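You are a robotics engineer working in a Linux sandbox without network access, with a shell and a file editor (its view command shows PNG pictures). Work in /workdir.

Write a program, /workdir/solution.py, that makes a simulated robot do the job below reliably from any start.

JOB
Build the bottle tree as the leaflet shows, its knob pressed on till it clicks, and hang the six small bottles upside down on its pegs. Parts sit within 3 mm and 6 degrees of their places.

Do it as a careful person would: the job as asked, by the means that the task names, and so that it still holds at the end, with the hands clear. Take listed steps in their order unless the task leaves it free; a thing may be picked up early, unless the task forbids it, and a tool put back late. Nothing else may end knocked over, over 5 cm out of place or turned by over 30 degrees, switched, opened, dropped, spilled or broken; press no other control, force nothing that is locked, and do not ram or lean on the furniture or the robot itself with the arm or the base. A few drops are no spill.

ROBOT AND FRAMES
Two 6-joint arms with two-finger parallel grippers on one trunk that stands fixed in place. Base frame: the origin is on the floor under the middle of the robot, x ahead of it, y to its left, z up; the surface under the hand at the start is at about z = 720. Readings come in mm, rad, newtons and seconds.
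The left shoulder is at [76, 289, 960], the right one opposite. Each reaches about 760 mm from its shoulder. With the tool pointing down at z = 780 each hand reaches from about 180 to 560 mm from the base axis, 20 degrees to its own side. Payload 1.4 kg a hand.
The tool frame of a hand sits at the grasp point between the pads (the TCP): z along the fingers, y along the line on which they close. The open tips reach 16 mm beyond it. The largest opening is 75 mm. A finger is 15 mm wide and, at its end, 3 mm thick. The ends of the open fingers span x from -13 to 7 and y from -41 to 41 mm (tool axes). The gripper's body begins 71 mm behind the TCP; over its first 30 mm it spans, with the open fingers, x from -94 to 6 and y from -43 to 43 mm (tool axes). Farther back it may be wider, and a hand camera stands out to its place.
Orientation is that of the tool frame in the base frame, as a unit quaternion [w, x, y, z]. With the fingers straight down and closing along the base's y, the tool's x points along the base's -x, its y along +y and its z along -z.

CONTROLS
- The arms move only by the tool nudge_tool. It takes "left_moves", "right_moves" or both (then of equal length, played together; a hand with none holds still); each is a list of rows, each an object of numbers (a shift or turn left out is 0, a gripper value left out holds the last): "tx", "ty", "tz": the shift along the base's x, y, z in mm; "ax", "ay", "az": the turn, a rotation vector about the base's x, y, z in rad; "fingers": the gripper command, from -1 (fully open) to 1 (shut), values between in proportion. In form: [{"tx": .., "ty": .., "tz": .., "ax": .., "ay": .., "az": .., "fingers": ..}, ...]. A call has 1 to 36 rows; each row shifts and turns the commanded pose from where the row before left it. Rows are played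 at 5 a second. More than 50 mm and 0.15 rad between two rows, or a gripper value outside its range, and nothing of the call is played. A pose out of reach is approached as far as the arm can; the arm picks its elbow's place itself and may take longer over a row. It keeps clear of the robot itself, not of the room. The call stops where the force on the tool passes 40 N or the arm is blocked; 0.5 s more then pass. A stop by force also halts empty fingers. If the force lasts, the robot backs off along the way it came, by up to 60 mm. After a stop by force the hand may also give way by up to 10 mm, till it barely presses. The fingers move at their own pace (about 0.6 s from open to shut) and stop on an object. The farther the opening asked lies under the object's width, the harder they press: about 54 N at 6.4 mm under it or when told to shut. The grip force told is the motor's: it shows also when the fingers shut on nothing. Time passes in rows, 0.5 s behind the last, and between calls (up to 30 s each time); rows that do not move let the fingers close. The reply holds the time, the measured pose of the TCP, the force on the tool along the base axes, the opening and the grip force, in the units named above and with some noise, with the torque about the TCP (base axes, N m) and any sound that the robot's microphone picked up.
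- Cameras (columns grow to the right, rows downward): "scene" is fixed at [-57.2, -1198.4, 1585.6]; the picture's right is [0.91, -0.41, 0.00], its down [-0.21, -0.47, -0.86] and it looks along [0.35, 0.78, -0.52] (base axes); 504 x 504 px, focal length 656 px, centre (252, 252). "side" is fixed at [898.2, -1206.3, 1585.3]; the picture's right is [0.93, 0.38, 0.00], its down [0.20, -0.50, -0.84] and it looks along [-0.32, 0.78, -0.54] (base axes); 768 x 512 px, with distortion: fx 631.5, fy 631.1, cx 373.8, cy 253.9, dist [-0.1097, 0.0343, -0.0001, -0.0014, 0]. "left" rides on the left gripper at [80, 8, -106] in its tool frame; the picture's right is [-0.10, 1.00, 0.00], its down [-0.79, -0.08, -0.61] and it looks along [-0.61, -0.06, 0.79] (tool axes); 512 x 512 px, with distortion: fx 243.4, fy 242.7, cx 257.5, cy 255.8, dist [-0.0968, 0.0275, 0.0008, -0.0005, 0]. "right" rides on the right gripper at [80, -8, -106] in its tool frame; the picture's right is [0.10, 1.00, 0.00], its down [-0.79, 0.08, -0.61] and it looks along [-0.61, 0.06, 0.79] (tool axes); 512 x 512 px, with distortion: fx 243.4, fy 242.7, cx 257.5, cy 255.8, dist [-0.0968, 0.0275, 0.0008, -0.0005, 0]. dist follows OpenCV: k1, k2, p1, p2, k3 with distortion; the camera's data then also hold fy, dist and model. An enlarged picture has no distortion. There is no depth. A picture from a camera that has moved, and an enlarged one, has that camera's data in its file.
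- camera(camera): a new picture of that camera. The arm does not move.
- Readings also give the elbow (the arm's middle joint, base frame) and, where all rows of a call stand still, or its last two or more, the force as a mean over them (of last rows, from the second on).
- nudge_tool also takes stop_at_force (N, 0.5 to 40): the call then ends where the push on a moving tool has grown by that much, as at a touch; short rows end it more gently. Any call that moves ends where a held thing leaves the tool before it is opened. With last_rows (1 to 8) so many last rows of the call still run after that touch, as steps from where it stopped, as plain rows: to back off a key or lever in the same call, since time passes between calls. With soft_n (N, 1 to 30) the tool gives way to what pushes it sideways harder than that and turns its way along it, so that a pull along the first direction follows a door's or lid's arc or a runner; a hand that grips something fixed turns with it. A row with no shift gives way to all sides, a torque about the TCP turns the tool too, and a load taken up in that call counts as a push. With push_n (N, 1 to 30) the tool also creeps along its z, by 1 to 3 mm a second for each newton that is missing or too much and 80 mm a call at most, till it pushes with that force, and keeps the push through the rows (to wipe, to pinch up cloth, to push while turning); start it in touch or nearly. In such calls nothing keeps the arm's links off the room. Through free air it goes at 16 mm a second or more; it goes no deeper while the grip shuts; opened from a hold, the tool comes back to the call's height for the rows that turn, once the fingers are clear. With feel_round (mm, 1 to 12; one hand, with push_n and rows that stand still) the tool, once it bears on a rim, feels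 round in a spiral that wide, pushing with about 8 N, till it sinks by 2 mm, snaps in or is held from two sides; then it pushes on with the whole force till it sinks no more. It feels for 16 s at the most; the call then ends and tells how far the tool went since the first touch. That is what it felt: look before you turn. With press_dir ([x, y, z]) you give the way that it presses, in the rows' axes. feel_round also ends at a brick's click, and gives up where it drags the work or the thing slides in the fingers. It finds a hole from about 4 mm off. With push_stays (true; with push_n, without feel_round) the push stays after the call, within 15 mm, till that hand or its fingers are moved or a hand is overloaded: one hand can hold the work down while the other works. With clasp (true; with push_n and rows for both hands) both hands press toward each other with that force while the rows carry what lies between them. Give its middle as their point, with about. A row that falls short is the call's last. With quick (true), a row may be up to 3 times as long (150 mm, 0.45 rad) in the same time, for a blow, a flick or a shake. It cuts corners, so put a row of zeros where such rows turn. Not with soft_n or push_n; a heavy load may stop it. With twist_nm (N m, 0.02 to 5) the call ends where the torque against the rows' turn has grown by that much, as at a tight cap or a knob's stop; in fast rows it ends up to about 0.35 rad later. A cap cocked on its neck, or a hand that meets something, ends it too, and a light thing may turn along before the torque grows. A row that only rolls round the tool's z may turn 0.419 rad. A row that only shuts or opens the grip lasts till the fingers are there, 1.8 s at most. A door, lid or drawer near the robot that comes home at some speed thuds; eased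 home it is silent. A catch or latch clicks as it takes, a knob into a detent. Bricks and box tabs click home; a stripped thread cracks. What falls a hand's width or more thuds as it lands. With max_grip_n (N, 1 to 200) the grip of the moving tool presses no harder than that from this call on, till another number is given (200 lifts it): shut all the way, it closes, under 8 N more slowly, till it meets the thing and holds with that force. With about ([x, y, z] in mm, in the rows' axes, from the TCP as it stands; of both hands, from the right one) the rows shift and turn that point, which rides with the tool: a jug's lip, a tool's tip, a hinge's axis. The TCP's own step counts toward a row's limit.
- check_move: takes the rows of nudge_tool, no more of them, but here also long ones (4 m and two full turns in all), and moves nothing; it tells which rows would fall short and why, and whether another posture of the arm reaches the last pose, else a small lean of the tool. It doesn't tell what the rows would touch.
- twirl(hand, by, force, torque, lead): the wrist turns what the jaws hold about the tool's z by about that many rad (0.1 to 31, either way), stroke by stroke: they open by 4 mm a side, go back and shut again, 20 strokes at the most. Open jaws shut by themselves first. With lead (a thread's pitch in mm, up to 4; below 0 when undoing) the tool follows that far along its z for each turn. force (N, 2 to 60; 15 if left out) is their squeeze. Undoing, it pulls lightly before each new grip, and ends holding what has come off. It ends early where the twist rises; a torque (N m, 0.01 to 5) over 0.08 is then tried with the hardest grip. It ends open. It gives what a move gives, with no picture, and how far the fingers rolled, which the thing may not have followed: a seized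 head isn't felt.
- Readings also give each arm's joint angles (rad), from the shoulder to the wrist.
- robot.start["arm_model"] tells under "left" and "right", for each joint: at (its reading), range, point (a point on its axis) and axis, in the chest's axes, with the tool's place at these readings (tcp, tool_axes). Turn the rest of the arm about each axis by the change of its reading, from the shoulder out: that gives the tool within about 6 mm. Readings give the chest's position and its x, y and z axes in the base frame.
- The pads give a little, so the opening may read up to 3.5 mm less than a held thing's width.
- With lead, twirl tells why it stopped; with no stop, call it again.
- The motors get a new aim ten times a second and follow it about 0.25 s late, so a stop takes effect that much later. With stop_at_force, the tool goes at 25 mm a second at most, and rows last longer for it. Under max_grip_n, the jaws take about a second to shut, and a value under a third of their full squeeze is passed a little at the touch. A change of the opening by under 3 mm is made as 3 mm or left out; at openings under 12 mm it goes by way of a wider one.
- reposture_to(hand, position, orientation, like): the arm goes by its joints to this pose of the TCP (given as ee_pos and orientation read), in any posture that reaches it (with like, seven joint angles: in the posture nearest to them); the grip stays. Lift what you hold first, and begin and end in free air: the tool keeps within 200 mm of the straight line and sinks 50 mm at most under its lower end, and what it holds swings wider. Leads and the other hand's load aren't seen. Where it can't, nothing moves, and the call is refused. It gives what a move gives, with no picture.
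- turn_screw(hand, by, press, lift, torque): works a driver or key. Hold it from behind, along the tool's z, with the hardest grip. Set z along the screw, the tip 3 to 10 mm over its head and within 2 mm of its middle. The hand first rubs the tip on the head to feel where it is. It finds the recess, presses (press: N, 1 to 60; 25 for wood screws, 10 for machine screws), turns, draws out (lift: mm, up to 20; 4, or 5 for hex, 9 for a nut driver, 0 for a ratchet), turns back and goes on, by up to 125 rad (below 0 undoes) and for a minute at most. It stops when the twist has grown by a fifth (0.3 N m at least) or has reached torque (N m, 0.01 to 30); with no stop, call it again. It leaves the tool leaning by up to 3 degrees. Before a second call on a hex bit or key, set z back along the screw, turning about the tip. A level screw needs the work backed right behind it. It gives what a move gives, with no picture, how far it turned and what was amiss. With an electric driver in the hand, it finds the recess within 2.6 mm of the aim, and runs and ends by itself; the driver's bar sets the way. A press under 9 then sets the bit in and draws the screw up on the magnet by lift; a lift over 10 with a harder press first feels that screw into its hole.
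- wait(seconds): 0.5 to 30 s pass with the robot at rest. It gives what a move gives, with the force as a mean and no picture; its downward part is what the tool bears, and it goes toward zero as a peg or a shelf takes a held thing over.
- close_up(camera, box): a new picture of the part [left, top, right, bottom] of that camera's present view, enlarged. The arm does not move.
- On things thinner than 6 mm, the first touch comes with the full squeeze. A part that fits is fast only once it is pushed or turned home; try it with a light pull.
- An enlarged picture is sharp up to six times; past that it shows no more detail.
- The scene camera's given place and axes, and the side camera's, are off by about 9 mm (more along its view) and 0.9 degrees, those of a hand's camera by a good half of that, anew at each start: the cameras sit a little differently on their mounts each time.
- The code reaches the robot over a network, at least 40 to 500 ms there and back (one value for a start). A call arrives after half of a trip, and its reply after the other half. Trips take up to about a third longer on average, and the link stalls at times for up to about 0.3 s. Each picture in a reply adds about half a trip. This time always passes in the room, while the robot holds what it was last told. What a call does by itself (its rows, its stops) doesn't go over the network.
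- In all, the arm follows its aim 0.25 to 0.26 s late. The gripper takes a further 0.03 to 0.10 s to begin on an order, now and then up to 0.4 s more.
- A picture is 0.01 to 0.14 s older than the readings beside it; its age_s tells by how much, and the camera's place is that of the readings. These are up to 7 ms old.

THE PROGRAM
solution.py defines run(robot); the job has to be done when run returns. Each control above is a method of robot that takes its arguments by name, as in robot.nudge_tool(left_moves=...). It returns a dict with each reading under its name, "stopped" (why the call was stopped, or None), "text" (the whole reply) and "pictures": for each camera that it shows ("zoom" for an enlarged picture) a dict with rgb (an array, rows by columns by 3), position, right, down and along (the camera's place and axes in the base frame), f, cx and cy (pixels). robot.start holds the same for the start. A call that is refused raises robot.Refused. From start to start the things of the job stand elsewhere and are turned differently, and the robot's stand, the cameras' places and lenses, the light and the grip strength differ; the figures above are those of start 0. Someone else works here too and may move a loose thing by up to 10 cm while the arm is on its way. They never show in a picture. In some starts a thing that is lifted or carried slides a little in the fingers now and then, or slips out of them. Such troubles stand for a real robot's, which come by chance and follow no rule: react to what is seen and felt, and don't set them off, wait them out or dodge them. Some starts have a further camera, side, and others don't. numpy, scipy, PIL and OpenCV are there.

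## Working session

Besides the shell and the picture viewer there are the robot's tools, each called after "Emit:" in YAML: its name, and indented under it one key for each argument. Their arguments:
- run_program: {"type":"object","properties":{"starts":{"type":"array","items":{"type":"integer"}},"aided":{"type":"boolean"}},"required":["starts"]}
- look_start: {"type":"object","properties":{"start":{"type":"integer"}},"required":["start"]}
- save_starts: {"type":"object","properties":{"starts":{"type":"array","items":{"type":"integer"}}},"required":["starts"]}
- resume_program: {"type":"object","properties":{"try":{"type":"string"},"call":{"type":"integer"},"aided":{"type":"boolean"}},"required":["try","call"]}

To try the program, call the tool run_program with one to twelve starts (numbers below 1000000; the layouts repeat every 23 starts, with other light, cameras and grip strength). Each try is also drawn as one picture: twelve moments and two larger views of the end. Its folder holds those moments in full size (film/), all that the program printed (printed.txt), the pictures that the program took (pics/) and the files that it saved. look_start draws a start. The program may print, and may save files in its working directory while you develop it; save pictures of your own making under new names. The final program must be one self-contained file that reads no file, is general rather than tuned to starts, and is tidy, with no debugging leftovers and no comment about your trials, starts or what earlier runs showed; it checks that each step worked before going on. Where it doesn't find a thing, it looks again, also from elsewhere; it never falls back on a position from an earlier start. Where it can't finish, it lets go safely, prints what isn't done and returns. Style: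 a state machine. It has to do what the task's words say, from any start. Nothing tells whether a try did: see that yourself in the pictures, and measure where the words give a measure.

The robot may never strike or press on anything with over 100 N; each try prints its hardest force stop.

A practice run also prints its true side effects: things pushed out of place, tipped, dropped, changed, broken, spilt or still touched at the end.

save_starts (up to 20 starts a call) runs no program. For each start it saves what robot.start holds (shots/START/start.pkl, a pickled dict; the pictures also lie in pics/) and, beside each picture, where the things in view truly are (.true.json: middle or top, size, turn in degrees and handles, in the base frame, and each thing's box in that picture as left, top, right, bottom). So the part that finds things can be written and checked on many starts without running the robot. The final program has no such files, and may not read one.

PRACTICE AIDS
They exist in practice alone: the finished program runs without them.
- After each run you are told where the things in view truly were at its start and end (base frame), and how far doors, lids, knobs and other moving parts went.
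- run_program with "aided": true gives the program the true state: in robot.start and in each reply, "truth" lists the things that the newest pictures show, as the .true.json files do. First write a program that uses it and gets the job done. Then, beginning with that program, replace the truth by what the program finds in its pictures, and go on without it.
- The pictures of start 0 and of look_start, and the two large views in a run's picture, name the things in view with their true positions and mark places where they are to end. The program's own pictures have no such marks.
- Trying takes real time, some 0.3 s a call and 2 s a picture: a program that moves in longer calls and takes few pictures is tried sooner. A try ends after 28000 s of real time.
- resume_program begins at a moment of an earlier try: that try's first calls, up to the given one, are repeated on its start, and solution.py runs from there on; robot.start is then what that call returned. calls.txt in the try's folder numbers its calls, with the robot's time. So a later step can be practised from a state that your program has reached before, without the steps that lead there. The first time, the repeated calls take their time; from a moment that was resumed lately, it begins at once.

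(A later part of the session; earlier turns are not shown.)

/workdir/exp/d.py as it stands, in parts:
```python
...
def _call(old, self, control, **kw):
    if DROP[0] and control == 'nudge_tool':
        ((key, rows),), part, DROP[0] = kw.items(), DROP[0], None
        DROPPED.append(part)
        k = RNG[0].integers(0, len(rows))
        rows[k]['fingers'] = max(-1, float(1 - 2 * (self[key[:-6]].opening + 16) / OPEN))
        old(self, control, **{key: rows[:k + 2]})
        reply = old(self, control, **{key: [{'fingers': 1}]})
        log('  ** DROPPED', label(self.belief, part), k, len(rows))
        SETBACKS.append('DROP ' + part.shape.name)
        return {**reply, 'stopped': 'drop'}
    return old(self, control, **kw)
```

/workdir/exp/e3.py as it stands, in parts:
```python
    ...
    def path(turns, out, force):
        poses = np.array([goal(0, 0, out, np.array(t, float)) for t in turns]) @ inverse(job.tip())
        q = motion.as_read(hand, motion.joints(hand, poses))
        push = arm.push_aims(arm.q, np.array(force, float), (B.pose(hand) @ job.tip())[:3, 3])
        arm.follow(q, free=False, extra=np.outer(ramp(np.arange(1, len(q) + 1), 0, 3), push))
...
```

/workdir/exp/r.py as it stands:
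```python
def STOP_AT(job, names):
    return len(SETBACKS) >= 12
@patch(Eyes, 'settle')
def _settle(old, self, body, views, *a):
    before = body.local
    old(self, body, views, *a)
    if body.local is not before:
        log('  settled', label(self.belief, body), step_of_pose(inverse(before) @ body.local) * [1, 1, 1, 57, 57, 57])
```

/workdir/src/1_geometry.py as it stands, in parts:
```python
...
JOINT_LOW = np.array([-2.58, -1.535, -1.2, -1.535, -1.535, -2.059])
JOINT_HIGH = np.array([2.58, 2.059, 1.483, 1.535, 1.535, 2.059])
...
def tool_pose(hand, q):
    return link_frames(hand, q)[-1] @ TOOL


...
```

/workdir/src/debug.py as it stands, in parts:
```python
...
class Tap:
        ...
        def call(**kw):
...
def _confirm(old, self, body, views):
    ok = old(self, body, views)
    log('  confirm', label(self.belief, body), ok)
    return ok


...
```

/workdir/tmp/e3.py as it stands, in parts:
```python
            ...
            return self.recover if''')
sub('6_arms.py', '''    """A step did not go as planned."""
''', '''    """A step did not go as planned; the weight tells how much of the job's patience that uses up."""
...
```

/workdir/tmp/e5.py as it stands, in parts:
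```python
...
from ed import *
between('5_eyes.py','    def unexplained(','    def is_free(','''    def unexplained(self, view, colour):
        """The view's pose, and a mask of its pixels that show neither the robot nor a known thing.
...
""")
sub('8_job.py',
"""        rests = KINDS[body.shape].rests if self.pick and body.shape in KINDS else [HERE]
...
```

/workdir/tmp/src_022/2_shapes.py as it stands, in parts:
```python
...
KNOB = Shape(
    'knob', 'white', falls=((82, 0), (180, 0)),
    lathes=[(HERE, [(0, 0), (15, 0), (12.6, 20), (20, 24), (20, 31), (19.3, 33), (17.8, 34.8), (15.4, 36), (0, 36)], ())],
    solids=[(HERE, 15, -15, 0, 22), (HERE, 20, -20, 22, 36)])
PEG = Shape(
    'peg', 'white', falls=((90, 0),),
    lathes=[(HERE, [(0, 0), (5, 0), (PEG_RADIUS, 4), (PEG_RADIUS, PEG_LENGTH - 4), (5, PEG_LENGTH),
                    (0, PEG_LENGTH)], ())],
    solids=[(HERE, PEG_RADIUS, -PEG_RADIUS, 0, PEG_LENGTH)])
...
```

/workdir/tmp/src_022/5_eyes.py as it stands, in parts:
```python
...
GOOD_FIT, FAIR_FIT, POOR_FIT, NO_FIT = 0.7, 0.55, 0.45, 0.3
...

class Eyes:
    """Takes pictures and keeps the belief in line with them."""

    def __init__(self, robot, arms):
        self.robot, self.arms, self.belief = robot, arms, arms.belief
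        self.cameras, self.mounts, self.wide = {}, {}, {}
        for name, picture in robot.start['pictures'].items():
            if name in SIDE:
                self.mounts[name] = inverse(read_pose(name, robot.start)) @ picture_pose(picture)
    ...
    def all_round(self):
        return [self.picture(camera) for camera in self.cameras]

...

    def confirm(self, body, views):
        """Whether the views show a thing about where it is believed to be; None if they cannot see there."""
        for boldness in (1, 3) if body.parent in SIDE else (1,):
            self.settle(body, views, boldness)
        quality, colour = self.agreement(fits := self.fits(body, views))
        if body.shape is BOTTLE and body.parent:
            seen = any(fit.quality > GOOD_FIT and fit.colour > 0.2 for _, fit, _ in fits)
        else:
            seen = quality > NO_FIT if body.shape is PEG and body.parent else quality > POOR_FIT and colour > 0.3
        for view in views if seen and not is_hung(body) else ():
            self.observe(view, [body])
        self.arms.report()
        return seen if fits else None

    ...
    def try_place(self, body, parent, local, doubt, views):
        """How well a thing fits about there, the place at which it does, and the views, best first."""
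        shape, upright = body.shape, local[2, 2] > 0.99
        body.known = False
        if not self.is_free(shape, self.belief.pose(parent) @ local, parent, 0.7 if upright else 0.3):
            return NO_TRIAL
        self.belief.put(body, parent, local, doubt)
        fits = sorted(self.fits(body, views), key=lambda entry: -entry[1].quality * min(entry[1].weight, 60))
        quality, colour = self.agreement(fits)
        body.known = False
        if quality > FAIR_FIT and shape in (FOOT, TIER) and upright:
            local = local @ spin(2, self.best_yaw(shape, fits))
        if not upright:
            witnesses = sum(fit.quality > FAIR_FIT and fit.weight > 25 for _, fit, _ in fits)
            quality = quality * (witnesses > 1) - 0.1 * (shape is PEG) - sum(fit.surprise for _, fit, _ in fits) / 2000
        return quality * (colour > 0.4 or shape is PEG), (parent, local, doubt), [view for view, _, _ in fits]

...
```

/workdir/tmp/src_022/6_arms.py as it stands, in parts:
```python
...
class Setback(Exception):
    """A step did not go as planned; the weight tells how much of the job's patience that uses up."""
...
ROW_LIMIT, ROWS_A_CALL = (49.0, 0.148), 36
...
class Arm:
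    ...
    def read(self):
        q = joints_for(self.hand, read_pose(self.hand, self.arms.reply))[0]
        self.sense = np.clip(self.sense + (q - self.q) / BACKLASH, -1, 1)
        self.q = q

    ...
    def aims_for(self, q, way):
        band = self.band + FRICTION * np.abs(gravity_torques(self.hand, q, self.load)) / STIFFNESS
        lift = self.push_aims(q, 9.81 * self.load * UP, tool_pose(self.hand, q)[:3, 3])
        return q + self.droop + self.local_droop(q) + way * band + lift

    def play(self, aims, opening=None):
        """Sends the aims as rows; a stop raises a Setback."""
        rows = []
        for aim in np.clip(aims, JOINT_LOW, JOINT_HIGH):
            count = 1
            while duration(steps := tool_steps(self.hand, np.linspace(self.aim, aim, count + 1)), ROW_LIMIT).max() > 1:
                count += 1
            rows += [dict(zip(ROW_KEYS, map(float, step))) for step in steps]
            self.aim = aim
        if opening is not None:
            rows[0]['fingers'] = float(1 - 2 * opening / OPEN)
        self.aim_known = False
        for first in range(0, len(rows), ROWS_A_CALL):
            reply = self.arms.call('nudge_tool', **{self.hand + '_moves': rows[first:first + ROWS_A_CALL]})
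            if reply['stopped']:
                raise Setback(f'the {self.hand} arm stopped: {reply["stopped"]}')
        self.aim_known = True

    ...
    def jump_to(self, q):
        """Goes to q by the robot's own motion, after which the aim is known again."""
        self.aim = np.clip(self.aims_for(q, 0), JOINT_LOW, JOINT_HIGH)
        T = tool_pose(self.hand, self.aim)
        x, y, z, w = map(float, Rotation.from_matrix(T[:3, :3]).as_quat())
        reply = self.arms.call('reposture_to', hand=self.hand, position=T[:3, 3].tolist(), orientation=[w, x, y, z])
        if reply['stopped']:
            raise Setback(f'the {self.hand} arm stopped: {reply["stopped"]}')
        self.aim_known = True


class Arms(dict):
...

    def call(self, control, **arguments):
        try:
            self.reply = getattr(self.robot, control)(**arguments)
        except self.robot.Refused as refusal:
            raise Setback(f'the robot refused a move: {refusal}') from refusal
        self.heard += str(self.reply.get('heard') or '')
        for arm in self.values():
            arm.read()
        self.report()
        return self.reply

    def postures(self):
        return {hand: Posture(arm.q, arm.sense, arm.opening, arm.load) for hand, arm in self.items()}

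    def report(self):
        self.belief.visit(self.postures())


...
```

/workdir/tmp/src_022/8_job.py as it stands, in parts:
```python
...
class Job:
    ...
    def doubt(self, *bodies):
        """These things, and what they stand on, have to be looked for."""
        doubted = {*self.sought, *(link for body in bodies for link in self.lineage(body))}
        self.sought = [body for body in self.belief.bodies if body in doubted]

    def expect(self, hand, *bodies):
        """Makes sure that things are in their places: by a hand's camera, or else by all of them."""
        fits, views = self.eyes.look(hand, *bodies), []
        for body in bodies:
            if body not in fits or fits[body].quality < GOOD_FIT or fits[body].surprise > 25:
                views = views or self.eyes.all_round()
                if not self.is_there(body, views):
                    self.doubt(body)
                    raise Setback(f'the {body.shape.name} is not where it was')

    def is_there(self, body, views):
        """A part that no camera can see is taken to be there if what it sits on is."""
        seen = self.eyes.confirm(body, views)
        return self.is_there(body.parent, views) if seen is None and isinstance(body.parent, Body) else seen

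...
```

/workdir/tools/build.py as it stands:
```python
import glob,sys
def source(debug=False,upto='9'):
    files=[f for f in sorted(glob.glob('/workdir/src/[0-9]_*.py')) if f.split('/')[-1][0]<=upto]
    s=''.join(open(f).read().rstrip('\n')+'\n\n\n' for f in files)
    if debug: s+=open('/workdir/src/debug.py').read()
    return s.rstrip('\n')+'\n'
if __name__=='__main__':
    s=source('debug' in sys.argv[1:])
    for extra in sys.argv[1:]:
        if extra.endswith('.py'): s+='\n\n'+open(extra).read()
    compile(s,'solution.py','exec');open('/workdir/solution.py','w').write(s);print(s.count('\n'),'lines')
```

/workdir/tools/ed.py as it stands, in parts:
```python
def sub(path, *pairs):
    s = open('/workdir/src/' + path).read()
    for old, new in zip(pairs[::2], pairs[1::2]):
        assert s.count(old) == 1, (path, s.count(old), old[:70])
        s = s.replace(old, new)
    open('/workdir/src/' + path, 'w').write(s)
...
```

```bash
cd /workdir && python - <<'E'
import sys; sys.path.insert(0,'tools')
from ed import *
sub('6_arms.py','''            reply = self.arms.call('nudge_tool', **{self.hand + '_moves': rows[first:first + ROWS_A_CALL]})
            if reply['stopped']:
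                raise Setback(f'the {self.hand} arm stopped: {reply["stopped"]}')
''','''            self.arms.call('nudge_tool', **{self.hand + '_moves': rows[first:first + ROWS_A_CALL]})
''','''        """Sends the aims as rows; a stop raises a Setback."""''','''        """Sends the aims as rows."""''',
'''        self.aim = np.clip(self.aims_for(q, 0), JOINT_LOW, JOINT_HIGH)
        T = tool_pose(self.hand, self.aim)
        x, y, z, w = map(float, Rotation.from_matrix(T[:3, :3]).as_quat())
        reply = self.arms.call('reposture_to', hand=self.hand, position=T[:3, 3].tolist(), orientation=[w, x, y, z])
        if reply['stopped']:
            raise Setback(f'the {self.hand} arm stopped: {reply["stopped"]}')
        self.aim_known = True
''','''        aim = np.clip(self.aims_for(q, 0), JOINT_LOW, JOINT_HIGH)
        T = tool_pose(self.hand, aim)
        x, y, z, w = map(float, Rotation.from_matrix(T[:3, :3]).as_quat())
        self.aim_known = True
        self.arms.call('reposture_to', hand=self.hand, position=T[:3, 3].tolist(), orientation=[w, x, y, z])
        self.aim = aim
''','''    def call(self, control, **arguments):
        try:''','''    def call(self, control, **arguments):
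        """Makes a move. A stop sets the aims of both arms to about where they are, and raises a Setback."""
        try:''','''        self.report()
        return self.reply

    def postures''','''        self.report()
        if self.reply['stopped']:
            for arm in self.values():
                arm.aim, arm.aim_known = arm.q, False
            raise Setback(f'a move was cut short ({self.reply["stopped"]})')

    def postures''')
sub('5_eyes.py','''        else:
            seen = quality > NO_FIT if body.shape is PEG and body.parent else quality > POOR_FIT and colour > 0.3
''','''        else:
            faint = lenient or (body.shape is PEG and body.parent)
            seen = quality > (NO_FIT if faint else POOR_FIT) and has_colour(body.shape, colour + 0.1)
''','''    def confirm(self, body, views):''','''    def confirm(self, body, views, lenient):''',
'''        return quality * (colour > 0.4 or shape is PEG), (''','''        return quality * has_colour(shape, colour), (''',
'''class Eyes:''','''def has_colour(shape, share):
    """Thin pegs blur into what is behind them, and the white knob looks grey in a shadow."""
    return share > {PEG: -1, KNOB: 0.15}.get(shape, 0.4)


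class Eyes:''')
sub('8_job.py','''                views = views or self.eyes.all_round()
                if not self.is_there(body, views):
                    self.doubt(body)
                    raise Setback(f'the {body.shape.name} is not where it was')

    def is_there(self, body, views):
        """A part that no camera can see is taken to be there if what it sits on is."""
        seen = self.eyes.confirm(body, views)
''','''                views, trouble = views or self.eyes.all_round(), f'the {body.shape.name} is not where it was'
                if not self.is_there(body, views, lenient=self.setbacks.count(trouble) > 1):
                    self.doubt(body)
                    raise Setback(trouble)

    def is_there(self, body, views, lenient=False):
        """A part that no camera can see is taken to be there if what it sits on is."""
        seen = self.eyes.confirm(body, views, lenient)
''')
s=open('exp/d.py').read()
s=s.replace("""        reply = old(self, control, **{key: [{'fingers': 1}]})""","""        old(self, control, **{key: [{'fingers': 1}]})""").replace("""        return {**reply, 'stopped': 'drop'}""","""        raise Setback('drop')""")
open('exp/d.py','w').write(s)
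E
grep -n "confirm\|'call'\|\.call(" src/debug.py src/*.py exp/*.py dev/t_smoke.py dev/t_all.py | sort -u | head -20; cat src/7_planner.py
```

```text
dev/t_smoke.py:10:            ok=lambda m:m in s.R and m and s.R[m]['call'][0]==name and s.R[m]['call'][1].get('camera')==kw.get('camera')
exp/d.py:25:@patch(Arms, 'call')
exp/e4.py:4:@patch(Arms, 'call')
src/5_eyes.py:208:    def confirm(self, body, views, lenient):
src/6_arms.py:140:        self.arms.call('reposture_to', hand=self.hand, position=T[:3, 3].tolist(), orientation=[w, x, y, z])
src/6_arms.py:96:            self.arms.call('nudge_tool', **{self.hand + '_moves': rows[first:first + ROWS_A_CALL]})
src/8_job.py:81:        seen = self.eyes.confirm(body, views, lenient)
src/debug.py:173:@patch(Eyes, 'confirm')
src/debug.py:174:def _confirm(old, self, body, views):
src/debug.py:176:    log('  confirm', label(self.belief, body), ok)
src/debug.py:69:            self.replies[self.n] = {**reply, 'call': (name, kw), 'pictures': {
# -------------------------------------------------------------------------------------- planning

@dataclass(eq=False)
class Hold:
    """A way to hold a part: the tool's pose in the part's frame, but for the part's symmetry.

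    In a tight one the open fingers may bear on the floor, so that they sink to their place as they close.
    """
    grasp: np.ndarray
    width: float
    opening: float
    cost: float = 0.0
    tight: bool = False

    def lifted(self, tool):
        return tool @ shift(z=-BACK_OFF) if self.tight else shift(z=LIFT) @ tool


def grasp_at(height, lean, ahead=0.0, roll=0.0):
    """The part's axis runs so far ahead of the TCP, lean degrees from the fingers toward the camera."""
    return shift(z=height) @ spin(2, roll * DEG) @ spin(1, -lean * DEG) @ shift(z=-ahead)


@dataclass(eq=False)
class Kind:
    """How a part is handled.

    standing, fallen, fitting: the holds for taking it as it stands or lies, and for setting it in.
    tip: its frame that goes ahead, along -z; depth: how far it goes on; stays: from how far on
    it stays there by itself; slump: how it sinks when let go.
    forces: the N that are tried in turn to press it home; twist: how far it is turned to and fro meanwhile.
    play: how far off it may sit across and along its seat, and by what tilt and turn.
    """
    shape: Shape
    mass: float
    standing: list
    fallen: list
    fitting: list
    tip: np.ndarray
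    depth: float
    stays: float
    slump: np.ndarray
    forces: tuple
    twist: float
    play: tuple

    @property
    def spins(self):
        return spin(2, np.arange(0, 2 * np.pi - 0.01, self.shape.period or 15 * DEG))

    @property
    def rests(self):
        """The ways in which it can rest on the table, the best first."""
        return [HERE] * (self.shape is not PEG) + self.shape.falls

    @property
    def resting(self):
        """The holds that go with the best of them."""
        return self.fallen if self.shape is PEG else self.standing

    def makeshifts(self, random):
        """Holds on any stem and from any side, for a part that has fallen into a narrow place."""
        solids = self.shape.solids
        for stem in random.choice(solids[solids[:, 8] >= 7], 9600 // len(self.spins)):
            radius, half = stem[6], stem[8]
            frame = shift(*stem[:3]) @ spin(2, np.arctan2(stem[4], stem[3])) @ spin(1, np.arccos(stem[5]))
            grasp = frame @ grasp_at(*random.uniform((3 - half, -180, 8, 0), (half - 3, 180, 8, 360)))
            fingers = carry_balls(grasp, hand_balls(2 * radius))
            if (distances(fingers[:, :3], solids) - fingers[:, 3]).min() > -1:
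                apart = abs((grasp - self.fitting[0].grasp)[2] @ (0, 0, -BACK_OFF, 1))
                yield Hold(grasp, 2 * radius, 2.2 * radius + 9, 8 - apart / 50, tight=True)


FROM_ABOVE = ((-160, 0), (-175, 0), (-145, 0.3), (-130, 0.8), (-115, 2))
FROM_THE_SIDE = (65, -65, 90, -90, 115, -115)
BY_THE_TOP = [Hold(grasp_at(80, lean, 8, roll), 48, 63, cost)
              for lean, cost in FROM_ABOVE for roll in (0, -10, 10, 50, 60, 70)]
BY_THE_HEAD = [Hold(grasp_at(28, lean, 3), 40, 64, cost) for lean, cost in FROM_ABOVE]
BY_THE_END = [Hold(grasp_at(90, lean), 15, 39, cost) for lean, cost in ((-150, 0), (-135, 0), (-120, 0.8))]
KINDS = {kind.shape: kind for kind in (
    Kind(TIER, mass=0.14, standing=BY_THE_TOP, fitting=BY_THE_TOP,
         fallen=[Hold(grasp_at(16, lean, 6, roll), 48, 68) for lean in (*FROM_THE_SIDE, 35, -35) for roll in range(0, 120, 20)],
         tip=HERE, depth=20, stays=6.5, slump=HERE,
         forces=(5, 10, 17, 28), twist=1.5 * DEG, play=(0.25, 2, 0.006, 0.025)),
    Kind(KNOB, mass=0.02, standing=BY_THE_HEAD, fitting=BY_THE_HEAD,
         fallen=[Hold(grasp_at(1, lean, 7), 30, 56) for lean in (0, 25, -25, 50, -50, 75, -75)],
         tip=HERE, depth=12, stays=6.5, slump=HERE,
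         forces=(12, 22, 30, 37), twist=0, play=(0.15, 1, 0.004, 0.001)),
    Kind(PEG, mass=0.02, standing=BY_THE_END, fitting=BY_THE_END,
         fallen=[Hold(grasp_at(height, lean, 8), 15, 31, tight=True) for height in (35, 15) for lean in FROM_THE_SIDE],
         tip=HERE, depth=SOCKET_DEPTH, stays=6.5, slump=HERE,
         forces=(5, 8, 11, 14, 18, 23, 28), twist=14 * DEG, play=(0.15, 6, 0.008, 0.001)),
    Kind(BOTTLE, mass=0.17,
         standing=[Hold(grasp_at(132, lean, ahead), 26, 52, cost) for lean, ahead, cost in (
             (-135, 0, 0), (-150, 0, 0.3), (-120, 0, 0.3), (-105, 6, 1), (-95, 8, 2))],
         fallen=[Hold(grasp_at(128, lean), 26, 52, 1) for lean in (90, 115)],
         fitting=[Hold(grasp_at(32, lean), 53, OPEN, cost) for lean, cost in ((30, 0), (45, 0), (60, 0.8))],
         tip=shift(z=BOTTLE_LENGTH) @ FLIP, depth=PEG_LENGTH - SOCKET_DEPTH, stays=62,
         slump=shift(-1.1, 0, 1) @ spin(1, 6 * DEG), forces=(3, 5), twist=5 * DEG, play=(0.7, 1.5, 0.02, 0.001)))}

TURNING_HOLDS = [Hold(grasp_at(84, lean, 8, roll), 48, 61, cost) for lean, cost in (*FROM_ABOVE, (-138, 0.5))
                 for roll in range(0, 360, 60) for roll in (roll - 15, roll - 7, roll, roll + 7, roll + 15)]


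@dataclass(eq=False)
class Seat:
    """A place on the tree: where the tip of its part ends, in the frame of the owner."""
    kind: Kind
    owner: Body
    frame: np.ndarray
    part: Body = None


@dataclass
class Pick:
    hand: str
    part: Body
    hold: Hold
    grasp: np.ndarray


@dataclass
class Fitting:
    """turn: by how much the tree has to be turned first; frame: the seat's, spun as the tip will be."""
    hand: str
    hold: Hold
    seat: Seat
    turn: float
    frame: np.ndarray

    def sitting(self, out):
        """The pose, in the seat's owner, of the part when it is let go so far out."""
        frame, kind = self.seat.frame, self.seat.kind
        return frame @ shift(z=out) @ kind.slump @ inverse(frame) @ self.frame @ inverse(kind.tip)


BACK_OFF, STAND_OFF, LIFT = 70.0, 30.0, 55.0
TRAVEL_MARGIN, LEAST_MARGIN, HAND_GAP = 28.0, 3.0, 6.0
NO_BALLS = np.zeros((1, 4))
MAST = np.array([[10, 0, 1000, 0, 0, 1, 90, 0, 600]], float)
PLATFORM_FRONT, PLATFORM_TOP, LEAFLET_FRONT, LEAFLET_TOP = 135.0, 893.0, 735.0, 1060.0
RESTS = [(300, 330, 1020, -25, 60, 0), (270, 400, 1050, -30, 55, 0), (240, 540, 1060, -5, 45, 0)]
CAMERA = np.array([80.0, 0.0, -106.0])
TREE_RADIUS, HANDY_COLUMN, TABLE_FRONT = 175.0, 520.0, 260.0
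GLASS_HEIGHTS, PART_HEIGHTS = (300.0, 350.0), (420.0,)
NOTHING = (np.inf, None)


def stance(hand, x, y, z, yaw, pitch, roll):
    """Joint angles for a pose given for the left hand, in degrees, and mirrored for the right."""
    side = SIDE[hand]
    return joints_for(hand, shift(x, side * y, z) @ spin(2, side * yaw * DEG) @ spin(1, pitch * DEG)
                      @ spin(0, side * roll * DEG) @ pose(TOOL[:3, :3]))[0]


def part_balls(shape):
    """Balls that about fill a part."""
    balls = []
    for x, y, z, *axis, radius, _, half in shape.solids:
        centre, axis = np.array([x, y, z]), np.array(axis)
        size = min(radius, half)
        balls += [(*centre + along * axis, size)
                  for along in np.linspace(size - half, half - size, int(2 * (half - size) / size) + 1)]
        if radius > 10:
            across = unit(np.cross(axis, (0.6, 0.8, 0)))
            balls += [(*centre + end * (half - 3) * axis
                       + (radius - 3) * (np.cos(angle) * across + np.sin(angle) * np.cross(axis, across)), 3)
                      for end in (-1, 1) for angle in np.arange(6) * 60 * DEG]
    return np.array(balls)


def sight_line(target, radius):
    """Balls along the hand camera's line of sight toward a point of the tool frame."""
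    return np.c_[CAMERA + np.outer(np.linspace(0.2, 0.9, 14), target - CAMERA), np.full(14, radius)]


def ball_gaps(balls, others):
    """Distance of each ball's centre from the nearest of the other balls."""
    a, b = balls[..., :3], np.swapaxes(others[..., :3], -1, -2)
    square = (a ** 2).sum(-1, keepdims=True) - 2 * a @ b + (b ** 2).sum(-2, keepdims=True)
    return (np.sqrt(np.abs(square)) - others[..., None, :, 3]).min(-1)


def least(options):
    return min(options, key=lambda option: option[0], default=NOTHING)


def cheapest(costs, clearance_of, tries=600):
    """The total cost and index of the best candidate that keeps clear; narrow gaps cost extra."""
    best = NOTHING
    for flat in np.argsort(costs, axis=None)[:tries]:
        index = np.unravel_index(flat, costs.shape)
        if costs[index] + 0.1 >= best[0]:
            break
        gap = clearance_of(*index)
        if gap > LEAST_MARGIN:
            best = least([best, (costs[index] + 5 * np.exp(-gap / 6), index)])
    return best


class Planner:
    """Chooses grasps, turns of the tree and ways, in the true joint angles of the belief."""

    def __init__(self, belief, foot):
        self.belief, self.foot = belief, foot
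        self.random = np.random.default_rng(0)
        self.failed, self.came_by = [], {hand: np.zeros((0, 6)) for hand in SIDE}

    def turned(self, angle):
        """The motion of the tree when it is turned about its column."""
        middle = pose(place=self.belief.pose(self.foot)[:3, 3])
        return middle @ spin(2, angle) @ inverse(middle)

    def leeway(self, way, far, *without):
        """A small shift that takes the tree up to so far in a direction, as far as there is room for it."""
        column = self.belief.pose(self.foot)[:3, 3] + 15 * UP
        shifts = np.array(sorted(((x, y, 0.0) for x in range(-48, 49, 8) for y in range(-36, 37, 12)), key=norm))
        shifts = shifts[shifts[:, 0] >= min(TABLE_FRONT + TRAY - column[0], 0)]
        room = distances(column + shifts, self.solids(*self.belief.riders(self.foot), *without))
        costs = (far - shifts @ way).clip(0) + 0.3 * norm(shifts)
        return shifts[np.where(room >= min(room[0], TREE_RADIUS), costs, np.inf).argmin()]

    def solids(self, *without, motion=HERE):
        """All that is in the way, after a motion of the tree."""
        belief = self.belief
        return np.vstack([MAST] + [
            carry_solids((motion if belief.rides_on(body, self.foot) else HERE) @ belief.pose(body), body.shape.solids)
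            for body in belief.things() if body not in without])

    def loaded_hand(self, hand, opening):
        part = self.belief.held(hand)
        return np.vstack([hand_balls(opening), *([carry_balls(part.local, part_balls(part.shape))] if part else [])])

    def rest(self, hand):
        """Where an idle arm waits: clear of all that the tree can sweep, and with a view of it."""
        sweep = np.array([[*carry(self.belief.pose(self.foot), 160 * UP), *UP, TREE_RADIUS, 0, 160]])
        for place in RESTS:
            q = stance(hand, *place)
            balls = arm_balls(hand, q, self.loaded_hand(hand, OPEN))
            if (distances(balls[:, :3], sweep) - balls[:, 3]).min() > 45:
                break
        return q

    def resting_balls(self, hand):
        return arm_balls(hand, self.rest(hand), hand_balls(OPEN))

    @staticmethod
    def clearance(hand, q, tool_balls, solids, other_arm, far=LEAFLET_FRONT):
        """The narrowest gap around an arm; far is how far ahead it may reach, short of the leaflet."""
        balls = arm_balls(hand, q, tool_balls)
        x, z = balls[..., 0], balls[..., 2]
        links = balls.shape[-2] - len(tool_balls)
        fingertips = balls[..., 3] < 2.5
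        gaps = np.minimum.reduce([distances(balls[..., :3], solids), z - TABLE + 4 * fingertips,
                                  np.maximum(x - PLATFORM_FRONT, z - PLATFORM_TOP),
                                  np.maximum(far - x, z - LEAFLET_TOP) + TRAVEL_MARGIN,
                                  ball_gaps(balls, other_arm) - HAND_GAP]) - balls[..., 3]
        gaps[..., :links] -= 10
        tool = balls[..., links:, :]
        outer = tool[..., tool_balls[:, 0] > 30, :]
        return np.concatenate([gaps, ball_gaps(tool, SHOULDER_BALLS) - tool[..., 3],
                               ball_gaps(outer, balls[..., :links - 3, :]) - outer[..., 3] + 15], -1).min(-1)

    def effort(self, hand, poses):
        """Joint angles for rows of tool poses, and how awkward the worst pose of each row is."""
        q, room = joints_for(hand, poses)
        read = q - self.belief.errors[hand][:6]
        room = np.minimum(room, np.minimum(read - JOINT_LOW, JOINT_HIGH - read).min(-1))
        cost = 5 * np.exp(-room.clip(0) / 0.15) + 0.6 * q[..., 4] ** 2 + 0.15 * q[..., 5] ** 2
        return q, np.where(room > 0.07, cost, np.inf).max(-1)

    def pick(self, hand, parts, hold):
        """The best way for a hand to take one of the parts in this hold."""
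        belief, spins = self.belief, KINDS[parts[0].shape].spins
        places = np.array([belief.pose(part) for part in parts])
        grasps = (places[:, None] @ spins @ hold.grasp)[:, :, None]
        q, costs = self.effort(hand, np.concatenate(
            [grasps @ shift(z=-BACK_OFF * np.array([1, 0.5, 0.2, 0.09 * hold.tight])), hold.lifted(grasps)], 2))
        costs += hold.cost + norm(places[:, None, :2, 3] - belief.pose(self.foot)[:2, 3]) / 150
        costs += np.array([[3 * self.failed.count((hand, part, hold))] for part in parts])
        costs[hold.tight & (grasps[:, :, 0, 2, 2] > -0.45)] = np.inf
        if np.isinf(costs).all():
            return NOTHING
        solids, others = self.solids(), [self.solids(part) for part in parts]
        balls, other_arm = hand_balls(hold.opening), self.resting_balls(OTHER[hand])
        sight = sight_line(BACK_OFF * UP, 0)[:, :3]

        def gap(k, s):
            far = max(LEAFLET_FRONT, places[k, 0, 3] + 45)
            view = distances(carry(grasps[k, s, 0] @ shift(z=-BACK_OFF), sight), others[k]).min()
            return min(self.clearance(hand, q[k, s, :4], balls, solids, other_arm, far).min(),
                       self.clearance(hand, q[k, s, 4], balls, others[k], other_arm, far), max(view, LEAST_MARGIN + 0.1))

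        cost, index = cheapest(costs, gap)
        return (cost, Pick(hand, parts[index[0]], hold, spins[index[1]] @ hold.grasp)) if index else NOTHING

    def elbow_room(self, part):
        """How far from the tree's column an arm can stay on its way to a part."""
        place, column = self.belief.pose(part)[:3, 3] * (1, 1, 0), self.belief.pose(self.foot)[:3, 3] * (1, 1, 0)
        return max(pass_by(shoulder * (1, 1, 0), place[None], column).item() for shoulder in SHOULDER.values())

    def is_upright(self, part):
        return self.belief.pose(part)[2, 2] > 0.9

    def touches_tray(self, part):
        return norm(carry(self.belief.relation(self.foot, part)[0], part.shape.corners)[:, :2]).min() < TRAY + 15

    def picks(self, groups):
        """For the first group of parts that has any: the best pick of each hand and hold, cheapest first."""
        kind = KINDS[groups[0][0].shape]
        attempts = [(parts, self.is_upright(parts[0])) for parts in groups]
        for parts, as_usual in attempts + [(parts, False) for parts, upright in attempts if upright]:
            holds = kind.standing if as_usual else dict.fromkeys(
                [*kind.standing, *kind.fitting, *kind.fallen, *kind.makeshifts(self.random)])
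            found = [self.pick(hand, parts, hold) for hand in SIDE for hold in holds]
            if least(found)[1]:
                return sorted((option for option in found if option[1]), key=lambda option: option[0])
        return []

    def order(self, parts):
        """The parts in groups, first those that get harder to reach as the tree grows."""
        if parts[0].shape is BOTTLE:
            return [[part] for part in sorted(parts, key=self.elbow_room)]
        nested = [part for part in parts if part.parent]
        return sorted([nested] * bool(nested) + [[part] for part in parts if not part.parent],
                      key=lambda group: not self.touches_tray(group[0]))

    def fitting(self, hand, hold, grasp, part, seats, turns):
        """The best way to set a part, held so, on one of the seats, after one of the turns."""
        kind = seats[0].kind
        frames = np.array([seat.frame @ kind.spins for seat in seats])
        owners = np.array([self.belief.pose(seat.owner) for seat in seats])
        tips = self.turned(turns)[:, None, None] @ (owners[:, None] @ frames)
        tip_to_tool = inverse(kind.tip) @ grasp
        outs = shift(z=np.array([kind.depth + STAND_OFF, kind.depth, kind.depth / 2, 0, 0]))
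        backs = shift(z=-BACK_OFF * np.array([0, 0, 0, 0, 1]))
        q, costs = self.effort(hand, tips[..., None, :, :] @ (outs @ tip_to_tool @ backs))
        costs += ((turns != 0) * (6 if part.parent in SIDE else 2.5) + 1.2 * np.abs(turns))[:, None, None]
        balls, other_arm = hand_balls(hold.opening), self.resting_balls(OTHER[hand])
        sight = sight_line(inverse(tip_to_tool)[:3, 3], -4)[:-3]
        solids = {}

        def gap(t, k, s):
            if t not in solids:
                solids[t] = self.solids(part, motion=self.turned(turns[t]))
            return min(self.clearance(hand, q[t, k, s], balls, solids[t], other_arm).min(),
                       self.clearance(hand, q[t, k, s, 1], np.vstack([balls, sight]), solids[t], other_arm))

        cost, index = cheapest(costs, gap)
        return (cost, Fitting(hand, hold, seats[index[1]], turns[index[0]], frames[index[1:]])) if index else NOTHING

    def route(self, picks, seats, turns):
        """The easiest pick and fitting that go together, directly or by a hand-over, if there are any."""
        options = {}
        for cost, pick in picks:
            ways = [(pick.hand, pick.hold, pick.grasp)]
            if pick.hold not in seats[0].kind.fitting:
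                cost += 3
                ways = [(OTHER[pick.hand], hold, hold.grasp) for hold in seats[0].kind.fitting]
            for hand, hold, grasp in ways:
                if (hand, hold) not in options and cost < least(options.values())[0]:
                    more, fitting = self.fitting(hand, hold, grasp, pick.part, seats, turns)
                    options[hand, hold] = cost + more + hold.cost, (pick, fitting)
        cost, plan = least(options.values())
        return plan if cost < np.inf else (picks[0][1], None)

    def turning(self, tier, angle, aside):
        """The grasp on the tier that gets the tree farthest toward a turn and shift, and the tree's motions."""
        holds, options = TURNING_HOLDS, []
        shares = np.array([1, 0.75, 0.5, 0.34, 0.2])
        stages = np.outer(shares, np.linspace(0, 1, 6))
        motions = pose(place=stages[..., None] * aside) @ self.turned(stages * angle)
        grasps = np.array([hold.grasp for hold in holds])
        tools = motions[:, None] @ (self.belief.pose(tier) @ grasps)[:, None]
        tools = np.concatenate([tools, tools[:, :, [0, 0, 5, 5]] @ shift(z=-BACK_OFF * np.array([1, 0.5, 0.5, 1]))], 2)
        balls, solids = hand_balls(holds[0].opening), {}
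        for hand in [hand for hand in SIDE if not self.belief.held(hand)]:
            other_arm = self.resting_balls(OTHER[hand])
            q, costs = self.effort(hand, tools)
            costs += np.array([hold.cost for hold in holds]) + 5 / shares[:, None]

            def gap(k, g):
                gaps = []
                for step, poses in ((0, [0, 6, 7]), (2, [2]), (3, [3]), (5, [5, 8, 9])):
                    if (k, step) not in solids:
                        solids[k, step] = self.solids(motion=motions[k, step])
                    gaps.append(self.clearance(hand, q[k, g, poses], balls, solids[k, step], other_arm).min())
                    if gaps[-1] < LEAST_MARGIN:
                        break
                return min(gaps)

            cost, index = cheapest(costs, gap)
            if index:
                options.append((cost, (Pick(hand, tier, holds[index[1]], grasps[index[1]]), motions[index[0], 1:])))
        if not options:
            raise Setback('there is no way to turn the tree')
        return least(options)[1]

    def free_spot(self, pick, rest):
        """A pose on the table for the part in a hand, well clear of other things and easy to take from."""
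        hand, part, kind = pick.hand, pick.part, KINDS[pick.part.shape]
        x, y, yaw = self.random.uniform((370, -520, 0), (560, 400, 2 * np.pi), (500, 3)).T
        spots, solids = shift(x, y, TABLE) @ spin(2, yaw), self.solids(part)
        room = distances(spots[:, :3, 3] + 15 * UP, solids) - norm(carry(rest, part.shape.corners)[:, :2]).max()
        spots, room = spots[room > 30], room[room > 30]
        places = spots[:, None] @ rest @ kind.spins
        tools = (shift(z=4 * pick.hold.tight) @ places @ inverse(part.local))[:, :, None]
        q, costs = self.effort(hand, np.concatenate([tools, tools @ shift(z=-BACK_OFF), shift(z=LIFT) @ tools], 2))
        taker = hand if part.shape is BOTTLE else OTHER[hand]
        retaking = [self.effort(taker, (places @ hold.grasp)[:, :, None])[1].min(1) + hold.cost
                    for hold in (kind.standing if rest is HERE else kind.fallen[:12])]
        apart = norm(spots[:, :3, 3] - self.belief.pose(self.foot)[:3, 3])
        costs += (np.min(retaking, 0).clip(max=20) - room.clip(max=100) / 25 - apart.clip(max=300) / 50)[:, None]
        balls, other_arm = hand_balls(pick.hold.opening), self.resting_balls(OTHER[hand])
        index = cheapest(costs, lambda k, s: self.clearance(hand, q[k, s], balls, solids, other_arm).min())[1]
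        return places[index] if index else None

    def meeting(self, pick, wanted):
        """Joint angles for the hand that holds a part, and the pick by which the other takes it; or None."""
        giver, taker, part, kind = pick.hand, OTHER[pick.hand], pick.part, KINDS[pick.part.shape]
        giving_hand, taking_hand = hand_balls(pick.hold.opening), hand_balls(wanted.opening)
        beside = carry_balls(part.local @ kind.spins @ wanted.grasp, taking_hand)
        clash = (ball_gaps(beside, giving_hand) - beside[..., 3]).min(1) < HAND_GAP + LEAST_MARGIN
        if clash.all():
            return None
        x, y, z, *angles = self.random.uniform((340, -250, 880, 50, 20, 0), (540, 250, 1150, 150, 110, 360), (700, 6)).T
        yaw, tilt, turn = np.array(angles) * DEG
        by_its_top = inverse(part.local)[2, 3] > wanted.grasp[2, 3]
        held = (shift(x, y, z) @ spin(2, SIDE[giver] * yaw) @ spin(1, tilt) @ spin(2, turn)
                @ (HERE if by_its_top else FLIP) @ shift(z=-part.shape.middle[2]))[:, None] @ kind.spins
        backs = shift(z=-BACK_OFF * np.array([0, 0.5, 1]))
        given, giving = self.effort(giver, (held @ inverse(part.local))[:, :, None] @ backs)
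        taken, taking = self.effort(taker, (held @ wanted.grasp)[:, :, None] @ backs)
        column = self.belief.pose(self.foot)[:3, 3] - SHOULDER[giver]
        bearing = np.arctan2(column[1], column[0])
        giving += 9 * ((given[..., 0, 0] - bearing) * np.sign(bearing - self.belief.joints[giver][0])).clip(0)
        costs = giving[:, :, None] + taking[:, None] + (((z - TABLE) / 280) ** 5 - 1.5 * np.cos(tilt))[:, None, None]
        costs[:, [np.roll(clash, g) for g in range(len(clash))]] = np.inf
        costs += (costs > costs.min((1, 2), keepdims=True) + 0.02) * 0.5
        solids, loaded = self.solids(part), self.loaded_hand(giver, pick.hold.opening)

        def gap(k, g, t):
            giving_arm = arm_balls(giver, given[k, g, 0], giving_hand)
            taking_arm = arm_balls(taker, taken[k, t, 0], taking_hand)
            return min(self.clearance(giver, given[k, g], loaded, solids, self.resting_balls(taker)).min() - 20,
                       self.clearance(taker, taken[k, t], taking_hand, solids, NO_BALLS).min() - 15,
                       self.clearance(taker, taken[k, t], taking_hand, MAST, giving_arm).min(),
                       self.clearance(giver, given[k, g], giving_hand, MAST, taking_arm).min())

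        index = cheapest(costs, gap, 300)[1]
        if index:
            k, g, t = index
            return given[k, g, 0], Pick(taker, part, wanted, kind.spins[t - g] @ wanted.grasp)

    def other_arm(self, hand):
        other = OTHER[hand]
        return arm_balls(other, self.belief.joints[other], hand_balls(self.belief.postures[other].opening))

    def allows(self, hand, poses, opening, margin):
        """Which of the tool poses a hand can take as things stand."""
        q, costs = self.effort(hand, poses[..., None, :, :])
        gaps = self.clearance(hand, q[..., 0, :], hand_balls(opening), self.solids(self.belief.held(hand)), self.other_arm(hand))
        return np.isfinite(costs) & (gaps > margin)

    def way(self, hand, goal, opening):
        """Corners of a path to the goal. If there is room, a part stays over the table, and glass stays low."""
        part = self.belief.held(hand)
        heights = () if part is None else GLASS_HEIGHTS if part.shape is BOTTLE else PART_HEIGHTS
        limits = [(TABLE_FRONT + 35, TABLE + height, (1, 1, 0.8)) for height in heights]
        for front, ceiling, shares in (*limits, (-np.inf, np.inf, (1, 1, 1, 0.7, 0.5))):
            corners = self.way_within(hand, goal, opening, front, ceiling, TRAVEL_MARGIN * np.array(shares))
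            if corners is not None:
                self.came_by[hand] = corners[:-1]
                return corners
        raise Setback(f'there is no free way for the {hand} arm')

    def way_within(self, hand, goal, opening, front, ceiling, margins):
        """A path that keeps its load within bounds and keeps a margin, wherever its ends allow that."""
        part = self.belief.held(hand)
        balls, solids, other_arm = self.loaded_hand(hand, opening), self.solids(part), self.other_arm(hand)
        ends = np.array([self.belief.joints[hand], goal])
        end_balls = arm_balls(hand, ends, balls)
        far = max(LEAFLET_FRONT, end_balls[..., 0].max() + 10)
        end_gaps = self.clearance(hand, ends, balls, solids, other_arm, far)
        marks = np.array([(0, 0, 0, 0), (88, 0, -117, 0), (-90, 0, -60, 0)], float)

        def apart(a, b):
            return norm(arm_balls(hand, a, marks)[..., :3] - arm_balls(hand, b, marks)[..., :3]).max(-1)

        def load_at(q):
            middle = tool_pose(hand, q) @ (part.local @ shift(z=part.shape.middle[2]) if part else HERE)
            return middle[..., 0, 3], middle[..., 2, 3]

        def in_bounds(q):
            (x, z), (end_x, end_z) = load_at(q), load_at(ends)
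            return (x > min(front, end_x.min() - 12)) & (z < max(ceiling, end_z.max() + 12))

        def is_clear(q, margin):
            needed = np.minimum(margin, (end_gaps - 2.5 + 0.12 * apart(q[:, None], ends)).min(1))
            return self.clearance(hand, q, balls, solids, other_arm, far) >= needed

        tools = tool_pose(hand, ends)[:, None]
        eased = np.concatenate([shift(z=np.array([50, 110, 190])) @ tools, tools @ shift(z=np.array([-50, -110])),
                                shift(x=np.array([-60, -120]), z=90) @ tools], 1).reshape(-1, 4, 4)
        nodes, blocked = np.vstack([ends, self.came_by[hand]]), set()
        for margin in margins:
            q, room = joints_for(hand, eased)
            nodes = np.vstack([nodes, q[(room > 0.08) & in_bounds(q) & is_clear(q, margin)][:25]])
            costs = apart(nodes[:, None], nodes) + 60 * norm(nodes[:, None] - nodes) + 25
            costs[~in_bounds((nodes[:, None] + nodes) / 2)] = np.inf
            passed = set()
            for edge in blocked if margin == TRAVEL_MARGIN else ():
                costs[edge] = costs[edge[::-1]] = np.inf
            for _ in range(150):
                lengths, previous = dijkstra(costs, indices=1, return_predecessors=True)
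                if np.isinf(lengths[0]):
                    break
                route = [0]
                while route[-1] != 1:
                    route.append(previous[route[-1]])
                for edge in zip(route, route[1:]):
                    line = np.linspace(*nodes[list(edge)], int(costs[edge] / 18) + 2)
                    if edge not in passed and not is_clear(line, margin).all():
                        costs[edge] = costs[edge[::-1]] = np.inf
                        blocked.add(edge)
                        break
                    passed.add(edge)
                else:
                    return nodes[route]
            between = ends[0] + self.random.uniform(size=(100, 1)) * (ends[1] - ends[0])
            eased = (shift(*self.random.uniform((-150, -80, -20), (30, 80, 230), (100, 3)).T)
                     @ tool_pose(hand, between + self.random.normal(0, 0.15, (100, 6))))
        return None
```

```bash
cd /workdir && export OMP_NUM_THREADS=1 OPENBLAS_NUM_THREADS=1 && sed -i 's/def _confirm(old, self, body, views):/def _confirm(old, self, body, views, *a):/; s/ok = old(self, body, views)$/ok = old(self, body, views, *a)/' src/debug.py && sed -n 150,219p src/debug.py && cat dev/t_smoke.py && cd dev && timeout 500 python t_smoke.py 2>&1 | tail -15
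```

```text
    result = old(self, hand, goal, frame, *a, **k)
    log('  trim', before, '->', miss())
    return result


@patch(Job, 'miss')
def _miss(old, self):
    m = old(self)
    text = str(m * [1, 1, 1, 1 / DEG, 1 / DEG, 1 / DEG])
    if text != _G.get('_last_miss'):
        effect = self.belief.doubt(self.fitting.seat.owner, self.part)
        to_tip = adjoint(inverse(self.fitting.seat.kind.tip))
        log('  miss', text, 'sd', np.sqrt(np.diag(to_tip @ effect @ to_tip.T))[:3])
    _G['_last_miss'] = text
    return m


@patch(Motion, 'press')
def _press(old, self, hand, poses, frame, force):
    log(f'  press F{norm(force):.1f} rows {len(poses)} twist {np.ptp(step_of_pose(inverse(poses[-1] @ frame) @ poses @ frame)[:, 5]) / DEG:.0f}')
    return old(self, hand, poses, frame, force)


@patch(Eyes, 'confirm')
def _confirm(old, self, body, views, *a):
    ok = old(self, body, views, *a)
    log('  confirm', label(self.belief, body), ok)
    return ok


@patch(Setback, '__init__')
def _setback(old, self, text, **k):
    old(self, text, **k)
    log('  !! SETBACK', text)
    SETBACKS.append(text)


SETBACKS = []


def run(robot):
    tap, t0 = Tap(robot, RESUME[1] if RESUME else 0), time.process_time()
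    if RESUME:
        job = load_job(f'/workdir/runs/{RESUME[0]}/snap/{RESUME[1]:03d}.pkl', tap)
        state = getattr(job, job.debug_state)
    else:
        job = Job(tap)
        state = job.begin
    os.makedirs('snap', exist_ok=True)
    names = []
    try:
        while state:
            job.debug_state = state.__name__
            if not os.path.exists(f'snap/{tap.n:03d}.pkl'):
                save_job(job, f'snap/{tap.n:03d}.pkl')
            what = ''
            if getattr(job, 'pick', None) and state.__name__ in ('fetch', 'approach'):
                what = f'{job.pick.hand} {label(job.belief, job.pick.part)}'
            log(f'== {state.__name__} @{tap.n} t{tap.last["t"]:.0f} cpu{time.process_time() - t0:.0f}', what)
            names.append(state.__name__)
            if STOP_AT and STOP_AT(job, names):
                break
            state = job.step(state) if hasattr(job, 'step') else state()
    except Exception:
        log(traceback.format_exc())
        print('ERROR', traceback.format_exc()[-400:])
    finally:
        pickle.dump(tap.replies, open('replies.pkl', 'wb'))
        print(f'calls {tap.n} t {tap.last["t"]:.0f} cpu {time.process_time() - t0:.0f}', {n: names.count(n) for n in ('survey', 'turn', 'fetch', 'enter', 'regrip', 'put_down', 'check')},
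              [text[:44] for text in SETBACKS[:22] if not text.endswith(": drop")])
# runs each state once from old snapshots, on recorded replies, to catch typos
from replay import *
import traceback
quiet()
class Loose(Replay):
    def __getattr__(s,name):
        def call(**kw):
            s.k=getattr(s,'__dict__').get('k',0)+1
            if s.k>40: raise Done
            ok=lambda m:m in s.R and m and s.R[m]['call'][0]==name and s.R[m]['call'][1].get('camera')==kw.get('camera')
            m=min((m for m in s.R if ok(m)),key=lambda m:abs(m-s.n-1))
            if name=='reposture_to': m=max(m for m in s.R if m<=s.n and 'left_ee_pos' in s.R[m])
            if 0<m-s.n<6: s.n=m
            r=s.R[m]
            return {**r,'pictures':{k:pic(s.R,m) for k in r['pictures']}}
        return call
seen={}
for l in open('/workdir/runs/021_start142/log.txt'):
    if l.startswith('=='):
        st,n=l.split()[1],int(l.split('@')[1].split()[0]);seen.setdefault(st,[]).append(n)
seen.pop('begin')
for st,ns in seen.items():
    for n in {ns[0],ns[len(ns)//3],ns[-1]}:
        r=Loose('021_start142',n);J=load_job(f'/workdir/runs/021_start142/snap/{n:03d}.pkl',r)
        if J.pick: k=KINDS[J.part.shape];J.pick.hold=min(k.standing+k.fitting,key=lambda h:np.abs(h.grasp-J.pick.hold.grasp).sum())
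        s=getattr(J,J.debug_state);o=[]
        try:
            while s and len(o)<4 and st not in o: o.append(s.__name__);s=J.step(s)
        except Done: pass
        except Exception: traceback.print_exc()
        print(n,o,s and s.__name__,J.setbacks[-1:])
71 ['feed'] press ['the left arm stopped: drop']
746 ['press'] release []
212 ['feed', 'press'] release []
71 ['feed', 'press'] release ['the left arm stopped: drop']
74 ['release'] check ['the left arm stopped: drop']
749 ['release'] check []
215 ['release'] check []
752 ['check'] choose []
218 ['check'] choose []
77 ['check'] choose []
300 ['turn'] choose []
613 ['turn'] choose []
335 ['turn'] choose ['the left arm stopped: drop']
The bottle tree is built and the six bottles hang on it.
754 ['inspect'] None []
```

```bash
cd /workdir && python tools/build.py debug exp/r.py && rm -rf tmp/src_023 && cp -r src tmp/src_023
```

```text
2811 lines
```

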